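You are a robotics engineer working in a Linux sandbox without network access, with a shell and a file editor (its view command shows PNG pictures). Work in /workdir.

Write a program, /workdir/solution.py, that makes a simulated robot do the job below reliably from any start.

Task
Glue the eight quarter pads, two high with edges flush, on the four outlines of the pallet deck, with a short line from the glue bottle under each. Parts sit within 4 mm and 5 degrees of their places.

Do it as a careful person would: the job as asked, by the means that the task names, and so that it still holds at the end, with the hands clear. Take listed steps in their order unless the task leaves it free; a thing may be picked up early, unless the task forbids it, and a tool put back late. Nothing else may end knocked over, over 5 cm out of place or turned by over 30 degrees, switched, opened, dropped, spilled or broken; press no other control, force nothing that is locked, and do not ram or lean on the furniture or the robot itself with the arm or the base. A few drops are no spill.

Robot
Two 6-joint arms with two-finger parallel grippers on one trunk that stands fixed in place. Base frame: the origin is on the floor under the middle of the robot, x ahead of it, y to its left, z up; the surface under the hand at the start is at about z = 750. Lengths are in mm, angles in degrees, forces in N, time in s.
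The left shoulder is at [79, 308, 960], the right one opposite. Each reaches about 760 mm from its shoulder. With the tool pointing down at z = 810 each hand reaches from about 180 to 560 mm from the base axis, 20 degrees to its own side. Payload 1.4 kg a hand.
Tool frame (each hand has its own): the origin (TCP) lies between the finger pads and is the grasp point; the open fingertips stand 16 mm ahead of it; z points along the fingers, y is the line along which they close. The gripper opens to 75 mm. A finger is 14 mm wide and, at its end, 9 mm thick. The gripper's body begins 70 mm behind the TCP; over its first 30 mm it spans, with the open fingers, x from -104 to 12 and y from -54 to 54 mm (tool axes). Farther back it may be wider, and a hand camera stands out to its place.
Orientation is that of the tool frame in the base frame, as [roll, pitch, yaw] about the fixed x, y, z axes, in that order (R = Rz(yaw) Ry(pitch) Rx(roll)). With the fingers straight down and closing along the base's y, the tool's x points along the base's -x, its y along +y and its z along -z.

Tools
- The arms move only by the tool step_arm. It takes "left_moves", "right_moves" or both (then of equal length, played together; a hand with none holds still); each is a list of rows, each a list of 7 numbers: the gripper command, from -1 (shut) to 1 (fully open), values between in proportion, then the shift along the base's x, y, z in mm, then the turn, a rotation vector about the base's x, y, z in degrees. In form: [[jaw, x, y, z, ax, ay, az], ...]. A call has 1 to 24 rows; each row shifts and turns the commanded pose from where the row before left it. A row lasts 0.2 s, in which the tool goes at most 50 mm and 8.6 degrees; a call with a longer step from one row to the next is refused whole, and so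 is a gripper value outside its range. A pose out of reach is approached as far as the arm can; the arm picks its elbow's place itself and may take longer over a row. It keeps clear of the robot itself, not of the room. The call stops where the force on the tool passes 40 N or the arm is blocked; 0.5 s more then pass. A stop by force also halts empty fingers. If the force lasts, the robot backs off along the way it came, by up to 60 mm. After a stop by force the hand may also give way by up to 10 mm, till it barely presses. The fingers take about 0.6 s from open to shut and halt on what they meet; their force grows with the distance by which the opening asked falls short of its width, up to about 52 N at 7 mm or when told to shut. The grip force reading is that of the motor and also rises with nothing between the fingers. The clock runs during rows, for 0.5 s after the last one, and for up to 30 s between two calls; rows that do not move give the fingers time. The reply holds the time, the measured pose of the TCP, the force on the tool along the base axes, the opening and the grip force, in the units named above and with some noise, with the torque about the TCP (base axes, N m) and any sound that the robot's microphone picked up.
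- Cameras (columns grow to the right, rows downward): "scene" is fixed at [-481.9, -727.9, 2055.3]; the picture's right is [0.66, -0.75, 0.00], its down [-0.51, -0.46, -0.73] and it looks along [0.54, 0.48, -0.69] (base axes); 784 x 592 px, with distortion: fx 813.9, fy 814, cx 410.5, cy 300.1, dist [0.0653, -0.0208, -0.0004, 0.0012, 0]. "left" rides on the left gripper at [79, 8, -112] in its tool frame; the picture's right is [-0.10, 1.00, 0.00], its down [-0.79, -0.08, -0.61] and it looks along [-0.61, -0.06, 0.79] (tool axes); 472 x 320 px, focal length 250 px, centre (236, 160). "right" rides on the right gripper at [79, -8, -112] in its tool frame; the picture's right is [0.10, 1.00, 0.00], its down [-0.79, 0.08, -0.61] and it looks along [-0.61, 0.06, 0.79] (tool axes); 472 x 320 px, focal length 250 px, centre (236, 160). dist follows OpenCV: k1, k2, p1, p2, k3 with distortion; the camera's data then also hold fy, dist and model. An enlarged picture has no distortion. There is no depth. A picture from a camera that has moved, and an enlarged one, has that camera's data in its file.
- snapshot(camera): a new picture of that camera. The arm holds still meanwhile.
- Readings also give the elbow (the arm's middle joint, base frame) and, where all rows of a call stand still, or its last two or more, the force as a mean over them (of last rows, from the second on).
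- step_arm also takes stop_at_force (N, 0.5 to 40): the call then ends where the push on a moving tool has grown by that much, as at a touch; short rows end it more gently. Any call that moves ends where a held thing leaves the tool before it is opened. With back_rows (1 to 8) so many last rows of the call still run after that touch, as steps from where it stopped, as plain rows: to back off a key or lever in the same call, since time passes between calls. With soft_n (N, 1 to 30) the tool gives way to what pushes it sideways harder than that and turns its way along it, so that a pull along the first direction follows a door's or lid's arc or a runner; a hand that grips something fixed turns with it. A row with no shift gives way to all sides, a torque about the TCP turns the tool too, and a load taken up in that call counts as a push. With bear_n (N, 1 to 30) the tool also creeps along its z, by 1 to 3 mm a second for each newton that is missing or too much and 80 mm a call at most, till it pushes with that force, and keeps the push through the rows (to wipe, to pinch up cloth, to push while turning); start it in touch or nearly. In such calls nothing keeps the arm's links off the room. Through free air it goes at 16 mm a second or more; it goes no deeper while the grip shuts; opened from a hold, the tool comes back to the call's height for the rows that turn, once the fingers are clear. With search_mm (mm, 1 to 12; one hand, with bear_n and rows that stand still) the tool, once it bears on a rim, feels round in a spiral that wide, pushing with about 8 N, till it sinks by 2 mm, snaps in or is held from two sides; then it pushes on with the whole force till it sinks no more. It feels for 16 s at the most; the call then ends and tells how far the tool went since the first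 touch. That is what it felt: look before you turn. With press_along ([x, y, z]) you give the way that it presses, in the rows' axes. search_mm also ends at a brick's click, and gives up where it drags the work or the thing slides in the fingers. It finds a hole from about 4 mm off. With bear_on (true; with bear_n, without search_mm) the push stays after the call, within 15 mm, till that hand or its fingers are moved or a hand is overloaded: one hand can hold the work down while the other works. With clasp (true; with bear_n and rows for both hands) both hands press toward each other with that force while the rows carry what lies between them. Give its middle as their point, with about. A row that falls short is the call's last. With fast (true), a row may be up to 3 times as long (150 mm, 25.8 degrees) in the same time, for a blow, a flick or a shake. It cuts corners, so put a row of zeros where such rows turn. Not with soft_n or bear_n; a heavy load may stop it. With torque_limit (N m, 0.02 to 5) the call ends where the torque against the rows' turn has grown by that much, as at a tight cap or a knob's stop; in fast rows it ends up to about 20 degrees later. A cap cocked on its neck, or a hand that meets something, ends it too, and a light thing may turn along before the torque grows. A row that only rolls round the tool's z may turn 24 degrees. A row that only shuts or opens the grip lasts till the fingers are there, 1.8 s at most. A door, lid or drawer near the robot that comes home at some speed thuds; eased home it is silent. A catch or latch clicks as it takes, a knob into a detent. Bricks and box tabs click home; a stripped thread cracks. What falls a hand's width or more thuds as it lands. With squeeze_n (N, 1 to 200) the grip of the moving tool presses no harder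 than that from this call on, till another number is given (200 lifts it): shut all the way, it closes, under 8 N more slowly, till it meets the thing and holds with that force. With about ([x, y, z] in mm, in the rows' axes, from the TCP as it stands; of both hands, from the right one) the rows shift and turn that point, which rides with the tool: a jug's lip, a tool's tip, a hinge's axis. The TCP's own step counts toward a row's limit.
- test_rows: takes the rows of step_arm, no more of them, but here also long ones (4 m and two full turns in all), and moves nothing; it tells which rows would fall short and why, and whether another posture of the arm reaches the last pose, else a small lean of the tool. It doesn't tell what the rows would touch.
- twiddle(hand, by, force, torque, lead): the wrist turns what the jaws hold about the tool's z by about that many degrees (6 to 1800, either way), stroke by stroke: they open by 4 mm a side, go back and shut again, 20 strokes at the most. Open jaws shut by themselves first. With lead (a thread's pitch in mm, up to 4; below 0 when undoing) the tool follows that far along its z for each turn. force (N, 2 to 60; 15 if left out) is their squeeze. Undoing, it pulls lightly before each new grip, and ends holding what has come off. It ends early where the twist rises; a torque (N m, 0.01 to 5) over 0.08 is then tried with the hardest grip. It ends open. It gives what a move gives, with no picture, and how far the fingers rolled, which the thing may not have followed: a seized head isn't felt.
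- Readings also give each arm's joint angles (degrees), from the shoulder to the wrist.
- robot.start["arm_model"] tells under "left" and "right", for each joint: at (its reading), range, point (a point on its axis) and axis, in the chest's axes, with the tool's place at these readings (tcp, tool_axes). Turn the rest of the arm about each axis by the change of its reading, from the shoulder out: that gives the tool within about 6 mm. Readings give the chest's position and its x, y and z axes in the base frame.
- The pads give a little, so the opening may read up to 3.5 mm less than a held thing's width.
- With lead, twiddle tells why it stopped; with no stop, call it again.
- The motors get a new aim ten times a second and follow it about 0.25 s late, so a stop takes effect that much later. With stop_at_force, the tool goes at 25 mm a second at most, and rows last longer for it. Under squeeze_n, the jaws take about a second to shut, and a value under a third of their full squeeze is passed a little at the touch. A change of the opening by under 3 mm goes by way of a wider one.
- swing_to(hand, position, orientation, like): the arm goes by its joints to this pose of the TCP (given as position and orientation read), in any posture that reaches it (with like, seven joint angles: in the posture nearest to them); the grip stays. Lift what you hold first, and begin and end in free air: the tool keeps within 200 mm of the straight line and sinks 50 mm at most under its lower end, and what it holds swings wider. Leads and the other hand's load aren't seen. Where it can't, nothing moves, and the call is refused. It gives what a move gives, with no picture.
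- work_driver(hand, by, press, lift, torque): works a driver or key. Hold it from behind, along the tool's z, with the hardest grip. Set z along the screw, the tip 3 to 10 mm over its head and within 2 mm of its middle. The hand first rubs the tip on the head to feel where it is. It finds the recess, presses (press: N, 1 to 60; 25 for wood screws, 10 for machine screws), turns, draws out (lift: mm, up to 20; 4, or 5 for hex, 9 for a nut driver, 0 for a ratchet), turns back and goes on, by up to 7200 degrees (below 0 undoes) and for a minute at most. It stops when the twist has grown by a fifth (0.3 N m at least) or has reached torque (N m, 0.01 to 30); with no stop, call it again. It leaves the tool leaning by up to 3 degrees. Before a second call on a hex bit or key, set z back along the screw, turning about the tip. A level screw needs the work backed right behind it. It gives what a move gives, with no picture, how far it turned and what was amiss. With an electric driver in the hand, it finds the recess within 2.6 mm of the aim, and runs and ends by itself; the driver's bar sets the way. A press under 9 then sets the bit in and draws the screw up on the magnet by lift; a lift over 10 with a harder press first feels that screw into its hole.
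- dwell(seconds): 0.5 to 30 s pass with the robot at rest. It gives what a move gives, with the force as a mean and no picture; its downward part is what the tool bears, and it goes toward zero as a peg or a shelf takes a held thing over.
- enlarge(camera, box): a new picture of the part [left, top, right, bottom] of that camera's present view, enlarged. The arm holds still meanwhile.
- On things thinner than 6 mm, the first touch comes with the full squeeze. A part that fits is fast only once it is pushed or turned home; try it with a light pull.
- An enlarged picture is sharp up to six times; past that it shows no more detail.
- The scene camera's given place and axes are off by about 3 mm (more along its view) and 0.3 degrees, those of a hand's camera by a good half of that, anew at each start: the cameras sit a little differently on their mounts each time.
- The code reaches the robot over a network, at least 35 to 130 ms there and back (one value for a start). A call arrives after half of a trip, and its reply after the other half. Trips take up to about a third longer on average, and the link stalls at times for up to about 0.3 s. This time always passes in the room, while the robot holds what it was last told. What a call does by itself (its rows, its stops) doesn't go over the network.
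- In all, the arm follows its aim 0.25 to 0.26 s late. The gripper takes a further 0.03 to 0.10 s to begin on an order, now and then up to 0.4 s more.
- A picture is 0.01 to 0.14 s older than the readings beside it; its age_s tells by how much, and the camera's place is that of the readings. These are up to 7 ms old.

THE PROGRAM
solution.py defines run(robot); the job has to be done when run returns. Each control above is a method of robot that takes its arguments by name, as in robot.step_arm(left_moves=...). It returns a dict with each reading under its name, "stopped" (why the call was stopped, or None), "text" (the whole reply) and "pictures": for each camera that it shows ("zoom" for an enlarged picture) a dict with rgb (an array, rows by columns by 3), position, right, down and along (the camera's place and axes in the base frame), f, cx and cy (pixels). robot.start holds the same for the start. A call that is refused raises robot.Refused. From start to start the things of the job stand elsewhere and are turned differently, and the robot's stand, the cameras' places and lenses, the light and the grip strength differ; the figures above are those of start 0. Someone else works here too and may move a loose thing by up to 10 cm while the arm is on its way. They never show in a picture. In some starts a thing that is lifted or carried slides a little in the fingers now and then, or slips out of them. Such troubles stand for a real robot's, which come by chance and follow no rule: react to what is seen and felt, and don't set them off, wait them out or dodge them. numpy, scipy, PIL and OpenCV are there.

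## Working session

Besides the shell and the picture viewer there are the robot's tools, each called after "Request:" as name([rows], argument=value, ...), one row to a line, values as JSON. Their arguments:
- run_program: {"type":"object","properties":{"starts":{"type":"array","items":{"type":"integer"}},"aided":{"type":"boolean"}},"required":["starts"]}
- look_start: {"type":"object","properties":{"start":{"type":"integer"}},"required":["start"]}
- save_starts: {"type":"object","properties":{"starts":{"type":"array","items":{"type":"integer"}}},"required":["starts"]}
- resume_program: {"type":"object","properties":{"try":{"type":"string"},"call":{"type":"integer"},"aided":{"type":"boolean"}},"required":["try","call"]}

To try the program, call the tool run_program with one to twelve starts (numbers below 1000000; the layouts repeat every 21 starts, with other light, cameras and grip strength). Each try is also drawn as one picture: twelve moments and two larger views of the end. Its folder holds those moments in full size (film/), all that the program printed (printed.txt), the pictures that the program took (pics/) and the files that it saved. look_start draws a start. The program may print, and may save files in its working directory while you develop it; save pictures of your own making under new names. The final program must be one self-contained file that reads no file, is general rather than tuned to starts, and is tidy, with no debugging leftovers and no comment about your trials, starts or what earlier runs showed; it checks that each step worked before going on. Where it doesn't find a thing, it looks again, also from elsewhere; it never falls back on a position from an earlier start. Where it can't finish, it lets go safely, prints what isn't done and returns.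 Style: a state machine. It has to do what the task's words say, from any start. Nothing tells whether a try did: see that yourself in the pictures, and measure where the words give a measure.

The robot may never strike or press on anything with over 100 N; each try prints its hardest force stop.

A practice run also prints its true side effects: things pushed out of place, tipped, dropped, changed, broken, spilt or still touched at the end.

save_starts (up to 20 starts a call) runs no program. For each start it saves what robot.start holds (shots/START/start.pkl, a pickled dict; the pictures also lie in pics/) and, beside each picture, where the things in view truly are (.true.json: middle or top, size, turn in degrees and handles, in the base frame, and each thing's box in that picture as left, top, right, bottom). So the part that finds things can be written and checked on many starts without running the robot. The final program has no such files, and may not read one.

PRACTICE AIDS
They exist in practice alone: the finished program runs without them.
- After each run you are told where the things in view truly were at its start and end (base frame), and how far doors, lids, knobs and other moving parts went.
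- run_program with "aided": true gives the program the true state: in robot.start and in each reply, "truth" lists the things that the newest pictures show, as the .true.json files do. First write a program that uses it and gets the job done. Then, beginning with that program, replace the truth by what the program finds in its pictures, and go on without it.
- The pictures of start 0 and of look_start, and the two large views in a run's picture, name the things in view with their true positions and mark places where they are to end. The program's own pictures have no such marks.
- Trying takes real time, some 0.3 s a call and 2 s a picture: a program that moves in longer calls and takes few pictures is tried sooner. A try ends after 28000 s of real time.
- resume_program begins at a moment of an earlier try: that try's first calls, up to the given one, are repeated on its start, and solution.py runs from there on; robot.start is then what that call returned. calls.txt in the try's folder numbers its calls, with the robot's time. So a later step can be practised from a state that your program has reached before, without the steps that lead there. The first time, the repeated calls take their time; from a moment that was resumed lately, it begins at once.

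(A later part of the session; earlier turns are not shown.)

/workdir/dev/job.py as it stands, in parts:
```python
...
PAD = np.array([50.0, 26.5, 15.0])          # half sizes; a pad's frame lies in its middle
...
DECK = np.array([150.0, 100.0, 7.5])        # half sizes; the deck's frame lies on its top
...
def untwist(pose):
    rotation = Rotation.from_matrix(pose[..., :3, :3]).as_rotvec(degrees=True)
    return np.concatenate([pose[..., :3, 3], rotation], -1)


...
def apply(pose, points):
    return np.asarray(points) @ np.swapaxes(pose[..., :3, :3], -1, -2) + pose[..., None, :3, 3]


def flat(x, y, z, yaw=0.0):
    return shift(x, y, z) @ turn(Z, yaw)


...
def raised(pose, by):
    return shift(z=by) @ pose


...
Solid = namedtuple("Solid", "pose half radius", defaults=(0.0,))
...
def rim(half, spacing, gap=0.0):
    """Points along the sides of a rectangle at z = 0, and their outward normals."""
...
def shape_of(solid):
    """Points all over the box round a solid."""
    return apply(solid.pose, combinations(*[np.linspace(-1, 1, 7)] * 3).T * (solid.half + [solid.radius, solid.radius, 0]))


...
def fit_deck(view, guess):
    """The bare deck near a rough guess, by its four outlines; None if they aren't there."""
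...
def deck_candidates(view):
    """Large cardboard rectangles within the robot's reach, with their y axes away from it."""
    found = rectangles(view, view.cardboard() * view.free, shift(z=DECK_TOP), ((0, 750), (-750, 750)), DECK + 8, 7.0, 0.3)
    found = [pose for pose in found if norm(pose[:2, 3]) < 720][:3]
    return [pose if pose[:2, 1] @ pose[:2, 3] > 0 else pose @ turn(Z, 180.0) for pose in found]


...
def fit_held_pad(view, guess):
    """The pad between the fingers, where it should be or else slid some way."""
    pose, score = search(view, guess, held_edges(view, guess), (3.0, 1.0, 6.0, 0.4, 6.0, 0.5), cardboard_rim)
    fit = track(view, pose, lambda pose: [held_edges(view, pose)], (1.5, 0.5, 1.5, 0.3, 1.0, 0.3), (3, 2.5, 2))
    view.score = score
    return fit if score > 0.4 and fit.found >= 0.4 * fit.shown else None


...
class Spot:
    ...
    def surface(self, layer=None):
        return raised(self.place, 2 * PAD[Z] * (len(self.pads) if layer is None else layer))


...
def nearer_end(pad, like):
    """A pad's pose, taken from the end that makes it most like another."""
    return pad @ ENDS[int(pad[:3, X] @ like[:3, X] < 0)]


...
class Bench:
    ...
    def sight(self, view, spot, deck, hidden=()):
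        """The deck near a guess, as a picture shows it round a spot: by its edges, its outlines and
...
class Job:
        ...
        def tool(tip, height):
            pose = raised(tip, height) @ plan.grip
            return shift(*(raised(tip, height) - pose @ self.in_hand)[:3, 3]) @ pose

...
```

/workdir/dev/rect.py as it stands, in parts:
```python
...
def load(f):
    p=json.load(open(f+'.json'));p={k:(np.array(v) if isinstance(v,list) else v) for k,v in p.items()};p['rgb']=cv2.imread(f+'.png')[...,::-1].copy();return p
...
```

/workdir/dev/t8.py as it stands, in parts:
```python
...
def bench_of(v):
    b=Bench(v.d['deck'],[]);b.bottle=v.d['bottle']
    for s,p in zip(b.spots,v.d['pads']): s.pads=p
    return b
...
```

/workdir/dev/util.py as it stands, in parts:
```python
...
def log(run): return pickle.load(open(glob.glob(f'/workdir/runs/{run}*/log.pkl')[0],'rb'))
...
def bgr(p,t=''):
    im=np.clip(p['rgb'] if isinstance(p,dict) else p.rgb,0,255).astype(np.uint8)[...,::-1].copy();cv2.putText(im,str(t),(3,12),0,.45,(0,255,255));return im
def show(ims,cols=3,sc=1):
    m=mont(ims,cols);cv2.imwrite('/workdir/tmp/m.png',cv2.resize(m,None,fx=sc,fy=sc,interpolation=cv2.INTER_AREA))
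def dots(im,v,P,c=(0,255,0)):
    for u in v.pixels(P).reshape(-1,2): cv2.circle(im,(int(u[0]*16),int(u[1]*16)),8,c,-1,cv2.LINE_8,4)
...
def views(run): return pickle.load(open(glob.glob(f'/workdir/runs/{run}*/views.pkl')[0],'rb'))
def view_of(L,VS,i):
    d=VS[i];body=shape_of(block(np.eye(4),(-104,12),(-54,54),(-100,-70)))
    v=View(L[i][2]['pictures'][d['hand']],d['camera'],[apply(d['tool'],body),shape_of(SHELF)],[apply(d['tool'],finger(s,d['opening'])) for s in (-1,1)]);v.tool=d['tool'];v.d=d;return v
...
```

View /workdir/runs/021_start38/film.png

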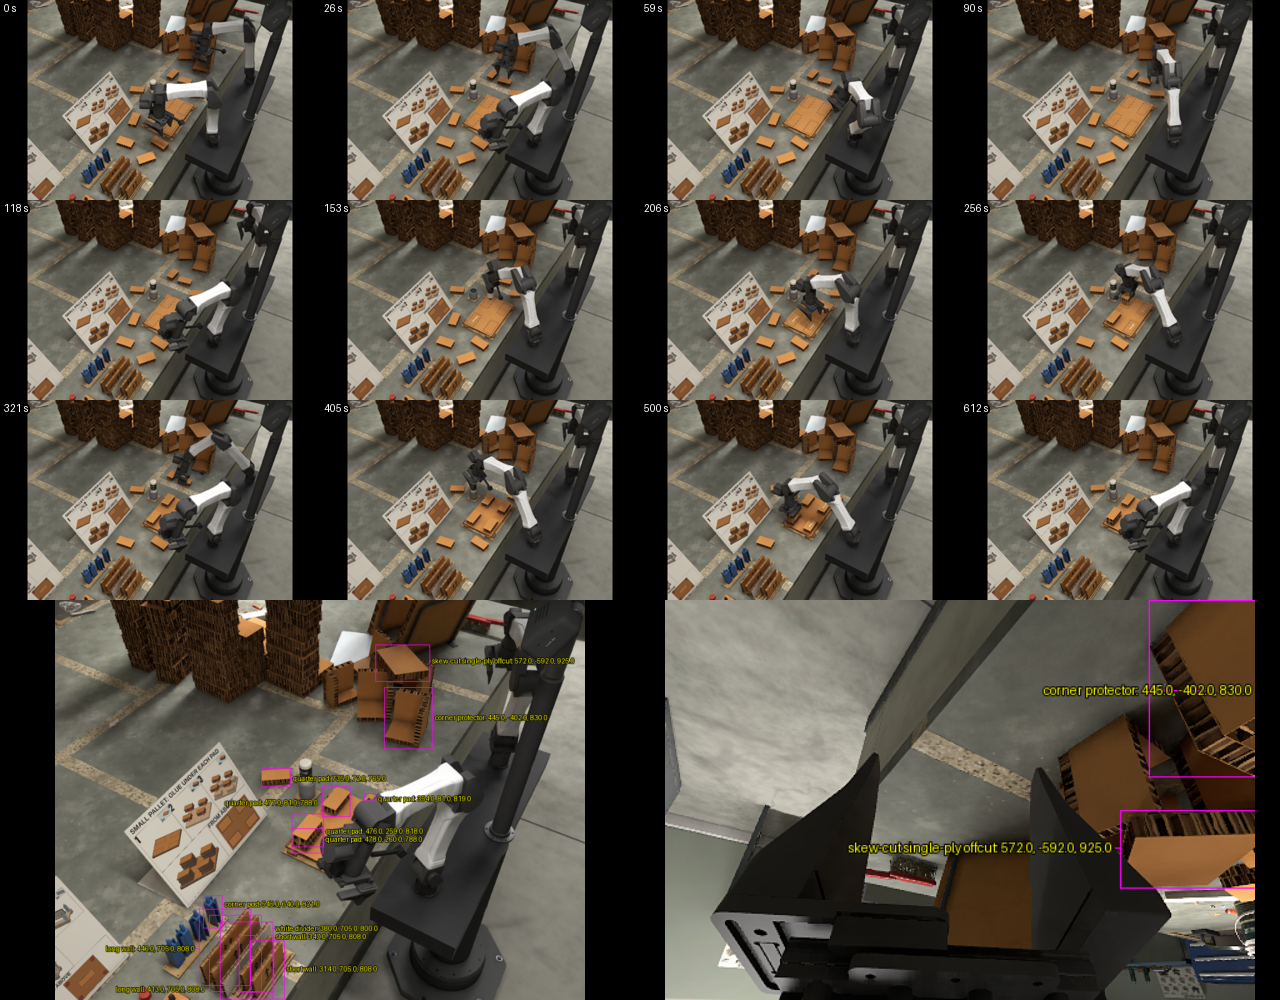

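```bash
cd /workdir/dev; cat > t10.py <<'EOF'
from util import *
run=sys.argv[1];L=log(run);VS=views(run);ims=[]
for i in sorted(VS)[:12]:
    v=view_of(L,VS,i);im=bgr(v,i);C=deck_candidates(v)
    for c in C:
        dots(im,v,apply(c,rim(DECK,8)[0]));f=fit_deck(v,c)
        print(i,untwist(c).round(),f and (f.found,f.shown))
    t=[x for x in L[i][2].get('truth',[]) if 'deck' in x['name']]
    if t: dots(im,v,apply(flat(*t[0]['centre'][:2],773,t[0]['yaw']),rim(DECK,8)[0]),(255,0,255))
    ims.append(im)
show(ims,4,.75)
EOF
python t10.py 021_start25
```

```text
6 [360. 408. 773.   0.   0. -50.] None
6 [465. 240. 773.   0.   0. -70.] None
30 [332. 401. 773.   0.   0. -50.] None
30 [213. 541. 773.   0.   0. -50.] None
36 [325. 401. 773.   0.   0. -50.] None
36 [248. 569. 773.   0.   0. -70.] None
```

View /workdir/tmp/m.png

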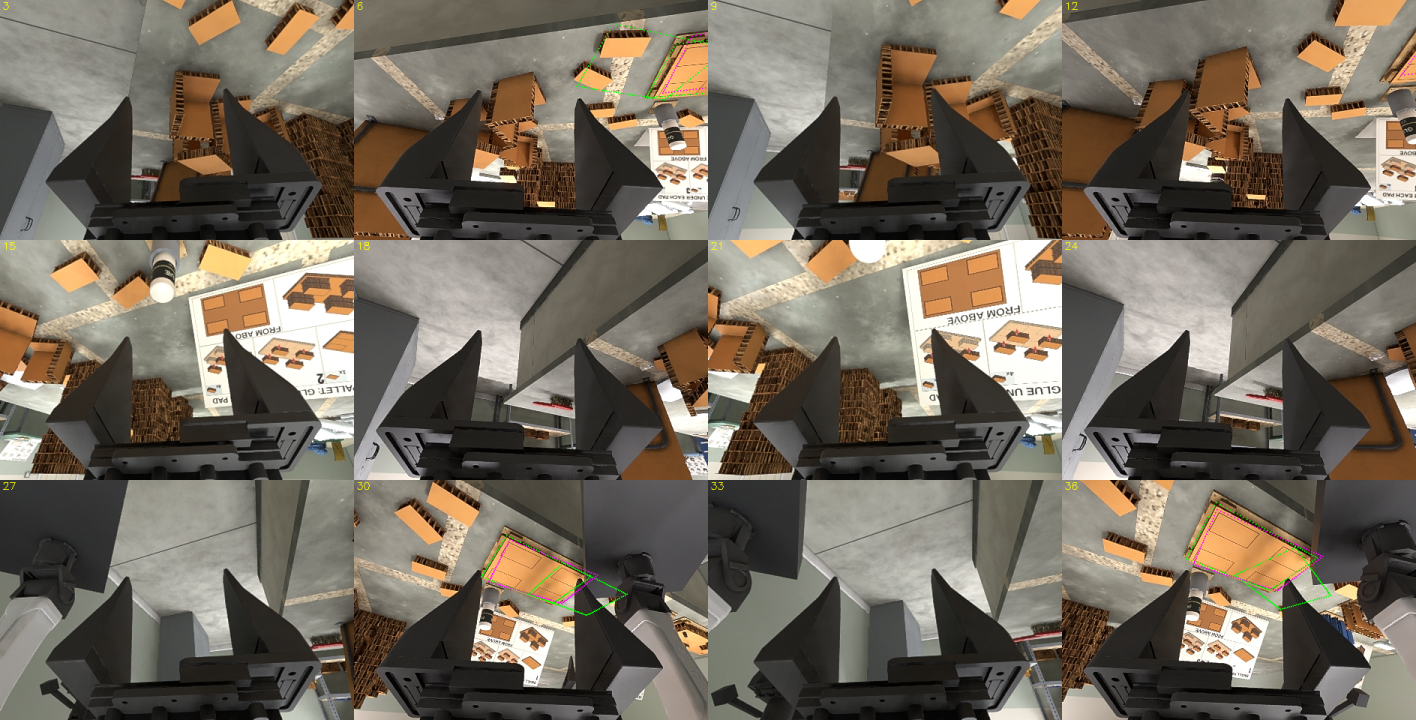

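```bash
cd /workdir/dev; cat t8.py l_collect.py l_test.py; grep -nE "sight|!!|== (pick|lay)|laid" ../runs/021_start27/trace.txt | sed -n 1,60p | cut -c1-150
```

```text
from util import *
class RB: start=pickle.load(open('../shots/0/start.pkl','rb'))
def bench_of(v):
    b=Bench(v.d['deck'],[]);b.bottle=v.d['bottle']
    for s,p in zip(b.spots,v.d['pads']): s.pads=p
    return b
if __name__=='__main__':
  ims=[]
  for a in sys.argv[1:]:
    run,i=a.split(':');i=int(i);L=log(run);VS=views(run);v=view_of(L,VS,i);b=bench_of(v)
    pad=v.tool@v.d['in_hand'] if v.d['in_hand'] is not None else None
    spot=min(b.spots,key=lambda s:apart(b.deck@s.place,v.tool))
    seen=[];m0=job.measure
    def m(view,pose,e,r):
        if r==2: seen.append(apply(pose,e.points))
        return m0(view,pose,e,r)
    job.measure=m
    d=b.sight(v,spot,b.deck,[shape_of(Solid(pad,PAD+1))] if pad is not None else []);job.measure=m0
    im=cv2.resize(bgr(v,a),None,fx=1.5,fy=1.5,interpolation=cv2.INTER_CUBIC)
    def dd(P,c):
        for u in v.pixels(P).reshape(-1,2): cv2.circle(im,tuple(((u+.5)*1.5*16-8).astype(int).tolist()),14,c,-1,cv2.LINE_AA,4)
    for P in seen[len(seen)//2:]: dd(P,(255,255,0))
    if pad is not None: dd(apply(pad@shift(z=15),rim(PAD,6)[0]),(0,255,0));dd(apply(pad@shift(z=-15),rim(PAD,6)[0][:9]),(0,0,255))
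    ims.append(im)
  show(ims,2)
# gather lays: gauge view, guess, then the sight views with truth (pad in true deck frame)
from util import *
out=[]
for run in sys.argv[1:]:
    L=log(run);VS=views(run);tr=open(glob.glob(f'/workdir/runs/{run}*/trace.txt')[0]).read().split('\n');dk=None
    decks=[(i,x) for i,(n,k,r) in enumerate(L) for x in r.get('truth',[]) if 'deck' in x['name']]
    for n,l in enumerate(tr):
        if '== pick' in l: pk=re.sub(r'\[.*?\]','',l.split('== pick')[1]).split('->')
        if '== lay' in l:
            i=int(l.split('#')[1].split()[0]);end=next((x for x in tr[n+1:] if '==' in x),'#9999 ');j=int(end.split('#')[1].split()[0])
            S=[k for k in sorted(VS) if i<k<=j and VS[k]['holding']=='pad'];sl=[int(x.split('#')[1].split()[0]) for x in tr[n+1:n+20] if 'SLID' in x]
            S=[k for k in S if k not in sl]
            if not S: continue
            spot=int(pk[1].split()[0]);T=[]
            for k in S:
                d=[x for q,x in decks if q<=k+5][-1];D=flat(*d['centre'][:2],773,d['yaw'])@shift(*OUTLINES[spot]);e=VS[k]['tool']@VS[k]['in_hand']
                x=min([x for x in L[k][2]['truth'] if 'quarter' in x['name']],key=lambda x:norm(np.array(x['centre'])-e[:3,3]));T.append(untwist(inv(D)@nearer_end(flat(*x['centre'],x['yaw']),D)))
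            A=[k for k in sorted(VS) if k<=j][-1]
            out.append(dict(name=f'{run[4:]}:{i}',grip=pk[0],spot=spot,gauge=view_of(L,VS,i),views=[view_of(L,VS,k) for k in S],calls=S,truth=T,after=view_of(L,VS,A) if VS[A]['holding'] is None else None))
pickle.dump(out,open('lays.pkl','wb'));print(len(out))
from t8 import *
G=pickle.load(open('lays.pkl','rb'));R=[]
for g in G:
    v=g['gauge'];f=fit_held_pad(v,v.tool@v.d['in_hand'])
    if not f: print(g['name'],'no gauge');continue
    ih=inv(v.tool)@f.pose;b=bench_of(g['views'][0]);spot=b.spots[g['spot']];deck=b.deck;o=[];doubt=None
    for v,t in zip(g['views'],g['truth']):
        pad=v.tool@ih;d=b.sight(v,spot,deck,[shape_of(Solid(pad,PAD+1))],*([len(o)>0] if 'again' in Bench.sight.__code__.co_varnames else []))
        if d is None: o.append(None);continue
        deck=d;S=deck@spot.place;e=untwist(inv(S)@nearer_end(pad,S));sg=np.sign(pad[:3,0]@S[:3,0]);o.append((t-e)[:3]*[sg,sg,1])
    ok=[x for x in o if x is not None]
    tilt=np.degrees(np.arcsin(-inv(ih)[0,2]));tilt=-tilt
    if ok: R.append([*ok[-1],*ok[0],tilt,len(spot.pads)])
    if len(ok)<len(o) or norm(ok[-1][:2])>1.5 or '-v' in sys.argv: print(g['name'],g['grip'],'spot',g['spot'],'L',len(spot.pads),*[None if x is None else x.round(1) for x in o[:1]+o[-1:]])
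R=np.array(R)
for n,k in (('all',R[:,6]<99),('t<15',R[:,6]<15),('t>15',R[:,6]>15),('L0',R[:,7]==0),('L1',R[:,7]==1)): print(n,k.sum(),'last',R[k,:3].mean(0),R[k,:3].std(0),'first',R[k,3:6].mean(0),R[k,3:6].std(0))
19: 241.6 #115   sight [-0.5  0.6  0.8  0.2 -0.1  0. ] 229 229 err 
21: 243.6 #117   sight [-0.   0.9  0.8  0.1 -0.2  0. ] 254 254 err 
23: 245.8 #119   sight [-0.9  0.8  0.4  0.2  0.1 -0. ] 341 341 err 
26: 245.8 #119 == pick left [506. 521.] t-10 b-0 r0 y-0 -> 0 10
30: 257.3 #127 == lay left
31: 264.5 #130   sight [-0.9  0.9  0.2  0.   0.1  0. ] 110 111 err [-1.29 -2.1  48.44 -0.08  0.   -0.04]
32: 266.7 #132   sight [-1.2  0.7  0.5  0.   0.1  0. ] 59 59 err [-1.58 -6.28  9.24 -1.05 -0.01 -0.12]
33: 271.6 #137   sight [-2.   1.2  0.5  0.   0.1  0.1] 58 58 err [-1.36 -1.06 -0.13  0.54  0.06 -0.14]
34: 274.9 #140   sight [-1.4  1.3  0.5  0.   0.1 -0. ] 73 73 err [ 2.32 -4.03  8.29 -0.91 -0.07  0.6 ]
35: 280.8 #146   sight [-0.8  0.7  0.4  0.   0.1 -0.1] 56 56 err [ 0.49 -1.7  -0.28  0.04  0.64  0.61]
36: 291.5 #150   sight [-1.   1.2  0.5  0.   0.2 -0.1] 129 129 err 
37: 291.5 #150 laid 0 [-0.49  1.7  15.    0.    0.    0.61]
38: 291.5 #150 == pick left [282. -69.] t10 b-0 r0 y-0 -> 1 8
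42: 307.3 #160 == lay left
43: 309.8 #162   sight [-0.5  1.4  0.2 -0.1 -0.1 -0. ] 126 126 err [ 0.08  0.27 47.53  0.73  0.09 -0.04]
44: 311.9 #164   sight [-0.9  1.3  0.5 -0.1 -0.2 -0.1] 94 94 err [ 1.55  4.21 10.17  1.25 -0.62 -0.2 ]
45: 317.9 #170   sight [-0.2  1.   0.4 -0.1 -0.2 -0.1] 82 82 err [-1.58  1.19 -0.01  0.24  0.4  -0.09]
46: 321.2 #173   sight None 32 84 err 
47: 322.4 #175   sight None 32 84 err 
48: 323.6 #176 !! trouble the deck isn't where it was
51: 336.6 #185 == pick left [315. -84.] t10 b-0 r0 y-0 -> 1 9
55: 347.6 #194 == lay left
56: 350.1 #196   sight None 51 118 err 
57: 351.3 #198   sight None 52 118 err 
58: 352.5 #199 !! trouble the deck isn't where it was
61: 366.1 #208 == pick left [313. -83.] t10 b-0 r0 y-0 -> 1 9
65: 377.4 #217 == lay left
66: 380.0 #219   sight None 52 120 err 
67: 381.4 #221   sight None 52 120 err 
68: 382.6 #222 !! trouble the deck isn't where it was
71: 395.7 #231 == pick left [315. -83.] t10 b-0 r0 y-0 -> 1 9
75: 406.8 #240 == lay left
76: 409.6 #242   sight None 43 108 err 
77: 410.8 #244   sight None 41 108 err 
78: 412.0 #245 !! trouble the deck isn't where it was
81: 425.6 #254 == pick right [ 436. -129.] t10 b-0 r0 y-0 -> 3 8
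85: 443.9 #263 == lay right
86: 449.4 #265   sight [-0.7  4.1  3.4  0.6 -0.3  1. ] 115 167 err [ 0.57  2.06 43.49  0.28 -0.18 -1.32]
87: 451.3 #267   sight [-0.5  3.9  4.6  0.7 -0.5  1.2] 122 168 err [ 5.23 -1.96  9.6  -0.73 -1.38 -0.18]
88: 459.2 #275   sight [ 0.5  3.7  4.8  0.6 -0.7  1. ] 124 155 err [ 4.46 -1.73  5.62 -0.47 -1.14  0.08]
89: 462.2 #278   sight [ 0.5  3.   4.6  0.7 -1.1  0.9] 146 185 err [ 4.5  -4.85 13.13 -0.87 -1.85 -0.14]
90: 467.1 #283   sight [ 0.7  1.9  5.8  0.3 -1.2  0.9] 143 173 err [ 1.51 -2.34  3.63 -0.5  -0.85  0.04]
91: 470.0 #286   sight [ 1.6  1.7  7.   0.2 -1.4  0.6] 141 164 err [ 2.61 -0.67  8.69 -1.07 -1.12  0.28]
92: 474.0 #290   sight [ 2.2  1.1  8.1 -0.  -1.7  0.4] 146 154 err [ 0.81 -0.01  1.03 -0.77 -0.57  0.56]
93: 485.1 #294   sight [ 2.5  1.   9.   0.1 -1.9  0.1] 241 257 err 
94: 485.1 #294 laid 3 [-0.81  0.01 15.    0.    0.    0.56]
104: 547.9 #327   sight [ 2.  -0.3  3.8  0.1 -1.3  0.4] 247 256 err 
106: 550.3 #329   sight [ 0.7  1.2  7.8  0.1 -0.6  1.2] 120 157 err 
108: 550.3 #329 == pick left [316. -89.] t10 b-0 r0 y-0 -> 1 10
112: 561.6 #337 == lay left
113: 564.1 #339   sight [ 3.6  1.4  1.  -0.   0.  -0.1] 29 52 err [-5.62  0.66 47.26  0.63 -0.38  0.45]
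114: 566.3 #341   sight [ 2.8  2.2  2.1 -0.1  0.  -0.1] 20 42 err [ 3.14  2.33  8.54  1.02 -0.85 -0.05]
115: 573.1 #348   sight [ 2.   2.9  1.5 -0.   0.  -0. ] 20 45 err [ 1.69  2.09  9.06  1.17 -0.08 -0.08]
116: 576.5 #351   sight [ 2.5  1.9  2.7 -0.1  0.  -0. ] 21 39 err [-0.89  4.62  9.94  1.65 -0.5  -0.08]
117: 579.5 #354   sight [ 3.   1.3  2.6 -0.1  0.   0. ] 21 39 err [-0.85  3.39  7.21  0.89 -0.41 -0.15]
118: 582.8 #357   sight [ 3.1  2.2  3.2 -0.1  0.   0. ] 22 41 err [ 0.4   1.35 10.76  1.37 -0.64 -0.15]
119: 585.8 #360   sight [ 2.4  2.4  3.  -0.1  0.   0.1] 22 41 err [ 0.37  0.78  7.31  0.91 -0.47 -0.18]
120: 589.1 #363   sight [ 2.6  2.1  3.4 -0.1 -0.   0.1] 23 43 err [-0.1   1.8  12.    1.51 -0.73  0.42]
121: 593.1 #367   sight [ 3.1  1.8  3.2 -0.1 -0.   0.1] 21 39 err [-0.86  0.99  6.95  0.63 -0.45  0.26]
122: 596.4 #370   sight [ 2.9  1.9  3.4 -0.1 -0.   0.1] 22 42 err [ 0.94  1.47 10.2   1.4  -0.71 -0.1 ]
```

```bash
cd /workdir/dev; python t8.py 021_start27:170 021_start27:173 021_start27:196 021_start27:265; python - <<'EOF'
from util import *
L=log('021_start27');last=None
for i,(n,k,r) in enumerate(L):
    for x in r.get('truth',[]):
        if 'deck' in x['name'] and (x['centre'],x['yaw'],x.get('tilt'))!=last: last=(x['centre'],x['yaw'],x.get('tilt'));print(i,last)
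for i in range(165,177): print(i,L[i][0],{k:v for k,v in L[i][2].items() if k in('left_force','left_position','stopped')},L[i][2].get('text','')[:0])
EOF
```

```text
0 ([415.0, 170.0, 765.0], -90.0, 0)
97 ([415.0, 171.0, 765.0], -90.0, 0)
138 ([416.0, 171.0, 765.0], -90.0, 0)
171 ([415.0, 171.0, 777.0], -90.0, 1)
172 ([416.0, 169.0, 772.0], -90.0, 2)
276 ([415.0, 168.0, 771.0], -90.0, 2)
317 ([415.0, 169.0, 771.0], -90.0, 2)
355 ([415.0, 168.0, 771.0], -90.0, 2)
376 ([414.0, 168.0, 771.0], -90.0, 2)
395 ([415.0, 171.0, 765.0], -90.0, 0)
421 ([416.0, 171.0, 765.0], -90.0, 0)
429 ([415.0, 171.0, 765.0], -90.0, 0)
464 ([415.0, 171.0, 766.0], -90.0, 0)
467 ([415.0, 171.0, 765.0], -90.0, 0)
566 ([416.0, 171.0, 765.0], -90.0, 0)
614 ([415.0, 171.0, 765.0], -90.0, 0)
646 ([416.0, 171.0, 765.0], -90.0, 0)
667 ([415.0, 171.0, 765.0], -90.0, 0)
165 step_arm {'stopped': None, 'left_position': [483.7, 86.2, 804.6], 'left_force': [0.3, -0.5, 0.6]} 
166 step_arm {'stopped': None, 'left_position': [483.6, 87.2, 804.5], 'left_force': [6.1, -2.6, -0.2]} 
167 step_arm {'stopped': None, 'left_position': [481.6, 89.3, 802.6], 'left_force': [0.1, 1.2, -0.2]} 
168 step_arm {'stopped': None, 'left_position': [482.9, 88.1, 803.4], 'left_force': [-1.8, 1.1, 0.7]} 
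169 step_arm {'stopped': None, 'left_position': [480.5, 89.5, 794.2], 'left_force': [-3.3, 1.1, 3.3]} 
170 snapshot {'stopped': None} 
171 step_arm {'stopped': None, 'left_position': [480.2, 90.4, 806.4], 'left_force': [0.1, -0.4, -3.0]} 
172 step_arm {'stopped': None, 'left_position': [479.6, 85.1, 806.7], 'left_force': [1.3, -0.4, -0.1]} 
173 snapshot {'stopped': None} 
174 dwell {'stopped': None, 'left_position': [479.7, 85.0, 806.8], 'left_force': [2.6, -0.6, -0.2]} 
175 snapshot {'stopped': None} 
176 dwell {'stopped': None, 'left_position': [479.6, 84.9, 806.9], 'left_force': [1.8, -0.9, -0.5]} 
```

View /workdir/tmp/m.png

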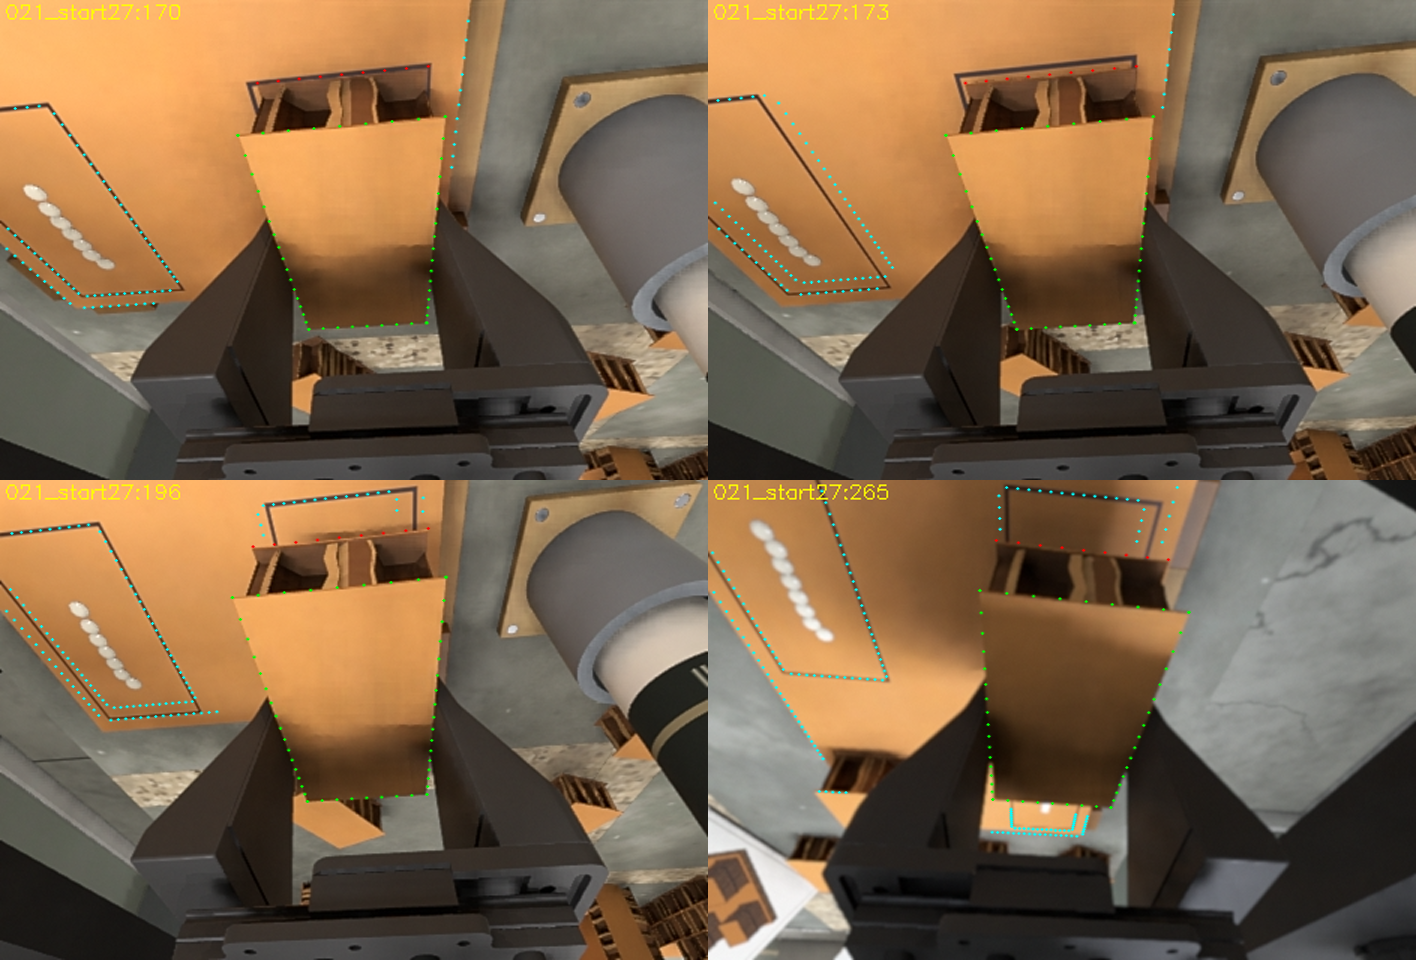

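```bash
cd /workdir/dev; cat > l_test2.py <<'EOF'
from t8 import *
G=pickle.load(open('lays.pkl','rb'));R=[]
for g in G:
    v=g['gauge'];f=fit_held_pad(v,v.tool@v.d['in_hand'])
    if not f or len(g['views'])<3: continue
    ih=inv(v.tool)@f.pose;b=bench_of(g['views'][0]);spot=b.spots[g['spot']];deck=b.deck;D=[]
    for v in g['views'][:3]:
        pad=v.tool@ih;d=b.sight(v,spot,deck,[shape_of(Solid(pad,PAD+1))])
        if d is None: break
        deck=d;D.append(d)
    if len(D)<3: continue
    S=[nearer_end(raised(d@spot.surface(),15),pad) for d in D];sg=np.sign(pad[:3,0]@(D[0]@spot.place)[:3,0])
    rd=untwist(inv(S[1])@pad)[[0,1,2,5]];vs=untwist(inv(S[2])@pad)[[0,1,2,5]];t=g['truth'][2][[0,1,2,5]]*[sg,sg,1,1]-[0,0,15+30*len(spot.pads),0]
    R.append([*rd,*vs,*t,len(spot.pads)]);print(g['name'],g['grip'],'s',g['spot'],'L',len(spot.pads),'read',rd.round(1),'vis-read',(vs-rd).round(1),'true',t.round(1))
R=np.array(R);R=R[np.abs(R[:,10])<3]
for n,x in (('read',R[:,:4]),('vis-read',R[:,4:8]-R[:,:4]),('vis',R[:,4:8]),('true',R[:,8:12]),('true-vis',R[:,8:12]-R[:,4:8]),('true-read',R[:,8:12]-R[:,:4])): print(n,x.mean(0),x.std(0))
EOF
python l_test2.py | tail -62
```

```text
start21:293  left  t28 b24 r0 y-0  s 1 L 0 read [2.3 1.6 0.8 0.5] vis-read [ 1.3 -1.2  0.8 -0. ] true [5.  0.5 2.  1. ]
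start21:415  left  t-0 b-0 r0 y-0  s 2 L 1 read [ 0.6 -1.2  0.8 -0. ] vis-read [-0.4  0.1  0.1  0. ] true [ 0.  -1.5  1.   0. ]
start21:450  right  t20 b-0 r0 y-0  s 3 L 1 read [-2.1  0.7 -0.7  0.6] vis-read [ 0.7  0.7  0.5 -0. ] true [-3.   0.5  3.   1. ]
start21:520  left  t-0 b-0 r0 y-0  s 0 L 1 read [ 0.4  0.4 -2.4 -0.1] vis-read [ 1.  -0.4  0.5 -0. ] true [ 1.   0.5  1.  -0. ]
start24:105  left  t35 b24 r0 y-0  s 0 L 0 read [ 2.9  1.  -0.5 -0.5] vis-read [-0.5  0.4  0.4 -0. ] true [2.  0.5 0.  0. ]
start24:130  right  t10 b-0 r0 y-0  s 3 L 0 read [-0.9 -0.2 -0.4  0.8] vis-read [ 0.2 -0.7  0.5 -0. ] true [-1.  -0.5  1.   1. ]
start24:192  right  t35 b12 r0 y-0  s 1 L 0 read [-1.8 -0.6  1.6 -0. ] vis-read [-1.  -0.7  0.5 -0.2] true [-2.  -1.5  1.   0. ]
start24:227  left  t-0 b-0 r0 y-0  s 2 L 0 read [2.8 0.6 0.  0. ] vis-read [ 0.4 -0.2  0.4 -0.2] true [ 3.  -0.5  1.  -0. ]
start24:358  left  t20 b12 r0 y-0  s 0 L 1 read [ 3.5  1.1 -0.3  0.8] vis-read [ 0.8 -0.6  0.4 -0.2] true [4.  0.5 0.  0. ]
start24:389  left  t28 b-0 r0 y-0  s 1 L 1 read [4.4 0.5 0.8 0.2] vis-read [-0.6  0.5  0.7 -0.1] true [3.  1.5 1.  1. ]
start24:424  left  t20 b-0 r0 y-0  s 2 L 1 read [1.8 1.5 0.9 0.6] vis-read [-0.4 -0.2  0.4 -0.1] true [2.  1.5 1.  1. ]
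start24:472  right  t10 b-0 r0 y-0  s 3 L 1 read [-0.9 -0.1 -0.   0.1] vis-read [-0.8  0.1  0.5  0. ] true [-1.   1.5  0.   1. ]
start27:127  left  t-10 b-0 r0 y-0  s 0 L 0 read [-0.3 -1.6 -0.3  0. ] vis-read [-0.7  0.5 -0.1 -0.1] true [-2.  -0.5  0.  -0. ]
start27:160  left  t10 b-0 r0 y-0  s 1 L 0 read [-0.6  0.7 -0.1 -0.3] vis-read [-0.7  0.3  0.2  0. ] true [-3.   0.5  0.   0. ]
start27:263  right  t10 b-0 r0 y-0  s 3 L 0 read [ 3.7 -1.2  6.2  0.3] vis-read [ 1.  -0.2 -0.1  0.2] true [ 7.  -4.5 11.   2. ]
start27:337  left  t10 b-0 r0 y-0  s 1 L 0 read [ 1.   2.6  8.7 -0.3] vis-read [ 0.8 -0.7  0.6 -0. ] true [ 4.   3.5 11.   0. ]
start27:394  left  t10 b-0 r0 y-0  s 1 L 0 read [7.3 0.9 2.1 0.7] vis-read [-0.7  0.1  0.6  0.1] true [6.  1.5 3.  1. ]
start27:455  left  t10 b-0 r0 y-0  s 1 L 0 read [-0.9  0.6 -0.4 -0.3] vis-read [ 0.  -0.3 -0.1 -0.1] true [-2.   0.5  0.   0. ]
start27:477  left  t-0 b-0 r0 y-0  s 2 L 0 read [-0.5  1.2  0.4  0.4] vis-read [ 0.4 -0.5  0.2  0. ] true [ 0.   0.5  1.  -0. ]
start27:605  left  t-0 b-0 r0 y-0  s 0 L 1 read [ 0.4 -2.4  0.4  0.7] vis-read [ 0.4 -0.5  0.3  0.1] true [ 1.  -3.5  0.   1. ]
start27:635  left  t10 b-0 r0 y-0  s 1 L 1 read [-1.1  1.2 -0.6 -0.5] vis-read [-0.2 -0.3  0.2 -0. ] true [-2.   1.5  1.   1. ]
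start27:658  left  t-0 b-0 r0 y-0  s 2 L 1 read [-1.2  0.3 -0.8 -0.1] vis-read [-0.6  0.1  0.1 -0. ] true [-2.   0.5  0.  -0. ]
start27:688  right  t28 b-0 r0 y-0  s 3 L 1 read [ 2.9 -2.   0.7  0.5] vis-read [-0.1 -0.3  0.6 -0. ] true [ 1.  -2.5  2.   1. ]
start33:112  left  t-10 b-0 r0 y-0  s 0 L 0 read [-2.4 -2.6  6.6  0.2] vis-read [-0.6 -0.3  0.2 -0. ] true [-4.  -3.5  1.  -0. ]
start33:171  left  t20 b-0 r0 y-0  s 0 L 0 read [-0.7  3.2 -0.5  0.1] vis-read [ 1.4 -0.3  0.4 -0.2] true [0.  3.5 0.  0. ]
start33:232  left  t-0 b-0 r0 y-0  s 2 L 0 read [-0.8  1.3 -0.5  0. ] vis-read [ 0.8  0.1  0.3 -0.1] true [-1.   1.5  0.   0. ]
start33:282  right  t-0 b-0 r0 y-0  s 3 L 0 read [-0.1 -1.2 -0.9 -0.2] vis-read [ 1.   0.7 -0.2 -0.1] true [ 1.  -0.5  0.  -0. ]
start33:396  right  t-20 b-0 r0 y-0  s 1 L 1 read [-3.2  1.4  7.   0.4] vis-read [-0.  -0.5  0.3 -0. ] true [-5.   0.5  4.   0. ]
start33:462  right  t-20 b-0 r0 y-0  s 1 L 1 read [-1.3 -0.9  2.1  0.2] vis-read [-0.  -0.1  0.4 -0. ] true [-3.  -1.5  3.   0. ]
start33:503  left  t-0 b-0 r0 y-0  s 2 L 1 read [-1.2  1.7 -0.4  0.3] vis-read [ 0.9 -0.2  0.5 -0.1] true [-1.   0.5  1.   0. ]
start33:536  right  t10 b-0 r0 y-0  s 3 L 1 read [ 3.1 -1.4 -0.2  0.2] vis-read [-0.7  0.7  0.3  0. ] true [ 2.  -0.5  1.   1. ]
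start33:598  left  t-10 b-0 r0 y-0  s 0 L 1 read [-1.6 -0.8  0.3  0.4] vis-read [-0.   0.2  0.3  0.1] true [-1.  -0.5  1.  -0. ]
start38:117  left  t-20 b-0 r0 y-0  s 0 L 0 read [ 0.4 -0.5  0.4 -0.1] vis-read [ 0.7  0.6  0.1 -0. ] true [2.  0.5 1.  0. ]
start38:137  left  t20 b12 r0 y-0  s 1 L 0 read [ 1.7 -0.7 -0.1  0.1] vis-read [-0.3  0.1  0.1 -0. ] true [ 1.  -0.5  0.  -0. ]
start38:160  left  t-0 b-0 r0 y-0  s 2 L 0 read [ 0.9  0.3 -0.7  0.5] vis-read [-0.3  0.5  0.3  0. ] true [0.  0.5 1.  1. ]
start38:181  right  t10 b12 r0 y-0  s 3 L 0 read [ 0.   0.7 -0.   0.3] vis-read [-0.3 -0.2  0.2 -0.1] true [-1.   0.5  0.  -0. ]
start38:279  left  t-0 b-0 r0 y-0  s 0 L 1 read [ 1.4  0.7 -0.7 -0. ] vis-read [-0.9  0.4  0.2 -0.1] true [-0.   1.5  0.   0. ]
start38:302  left  t-0 b-0 r0 y-0  s 2 L 1 read [ 1.4  0.7 -0.3  0. ] vis-read [-0.3 -0.   0.1  0.1] true [1.  0.5 1.  1. ]
start38:324  left  t20 b-0 r0 y-0  s 3 L 1 read [ 2.2 -0.3  0.2  0.1] vis-read [-0.8 -0.5  0.3 -0.2] true [ 2.  -0.5  1.  -0. ]
start39:129  left  t20 b-0 r0 y-0  s 0 L 0 read [ 0.2 -1.9 -1.1 -0.3] vis-read [ 1.2 -0.3  0.6 -0.2] true [ 1.  -1.5  0.   0. ]
start39:164  right  t20 b12 r0 y-0  s 1 L 0 read [ 0.5  1.9 -0.2  0.3] vis-read [-1.3 -0.5  0.3 -0.1] true [-0.   1.5  0.   0. ]
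start39:197  left  t-0 b-0 r0 y-0  s 2 L 0 read [ 1.3 -1.   0.7  0.3] vis-read [-0.1 -0.5 -0.1 -0.1] true [ 2.  -1.5  1.   0. ]
start39:226  right  t-0 b-0 r0 y-0  s 3 L 0 read [-0.7  2.5 -0.9  0.4] vis-read [ 0.5 -1.   0.4  0. ] true [-1.   2.5  0.   1. ]
start39:338  left  t-0 b-0 r0 y-0  s 0 L 1 read [ 1.6  0.8 -0.9  0.1] vis-read [-0.7  1.   0.4  0. ] true [-0.   1.5  1.   0. ]
start39:361  left  t-0 b12 r0 y-0  s 2 L 1 read [ 0.2 -1.8 -0.7 -0.2] vis-read [-0.2 -0.3 -0.1  0. ] true [-1.  -1.5  1.  -0. ]
start39:396  right  t10 b-0 r0 y-0  s 3 L 1 read [-0.4  2.3 -0.4 -0.3] vis-read [-1.3 -0.3  0.5 -0.2] true [-1.   1.5  1.   0. ]
start39:478  right  t28 b-0 r0 y-0  s 1 L 1 read [ 1.6  0.4 -0.3  0.1] vis-read [0.3 0.5 0.6 0. ] true [2.  0.5 1.  0. ]
start31:118  left  t-10 b-0 r0 y-0  s 0 L 0 read [ 2.6  0.1 -0.8 -0. ] vis-read [-1.2  0.3  0.4 -0.1] true [1.  0.5 0.  0. ]
start31:141  right  t35 b12 r0 y-0  s 1 L 0 read [ 2.5 -0.9  5.7  0. ] vis-read [ 0.1  0.   0.6 -0. ] true [ 1.  -1.5  3.   0. ]
start31:216  right  t35 b12 r0 y-0  s 1 L 0 read [ 1.7  1.2 -0.3 -0.1] vis-read [ 0.8  0.9  0.5 -0.1] true [2.  1.5 0.  0. ]
start31:286  right  t35 b-0 r0 y-0  s 2 L 0 read [0.7 2.  0.1 0.1] vis-read [-1.  -1.1  0.3 -0.1] true [-0.   0.5  0.  -0. ]
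start31:550  right  t-0 b-0 r0 y-0  s 3 L 0 read [ 1.3  1.5 -1.1  0. ] vis-read [ 0.3  0.7  0.1 -0. ] true [1.  2.5 0.  0. ]
start31:714  left  t-0 b-0 r0 y-0  s 0 L 1 read [ 2.6  0.8 -0.4  0.1] vis-read [-0.6  0.4  0.5  0. ] true [2.  0.5 1.  0. ]
start31:737  left  t35 b12 r0 y-0  s 1 L 1 read [-0.2 -0.9  1.3 -0.1] vis-read [-0.8  0.6  0.4  0. ] true [-2.  -0.5  2.  -0. ]
start31:762  right  t10 b-0 r0 y-0  s 3 L 1 read [ 1.2  0.3 -0.6  0.1] vis-read [0.4 1.1 0.3 0.2] true [2.  0.5 1.  1. ]
start31:822  left  t-0 b-0 r0 y-0  s 2 L 1 read [-0.7 -1.  -1.8  0.1] vis-read [ 1.2 -0.3  0.5 -0.2] true [ 0.  -1.5  0.  -0. ]
read [ 0.67  0.24 -0.09  0.09] [1.52 1.33 1.18 0.31]
vis-read [-0.05 -0.01  0.31 -0.04] [0.72 0.54 0.21 0.09]
vis [0.62 0.23 0.22 0.05] [1.64 1.37 1.19 0.34]
true [0.38 0.21 0.6  0.23] [1.82 1.38 0.6  0.46]
true-vis [-0.24 -0.02  0.38  0.18] [0.68 0.55 1.1  0.39]
true-read [-0.29 -0.02  0.69  0.14] [0.99 0.69 1.12 0.41]
```

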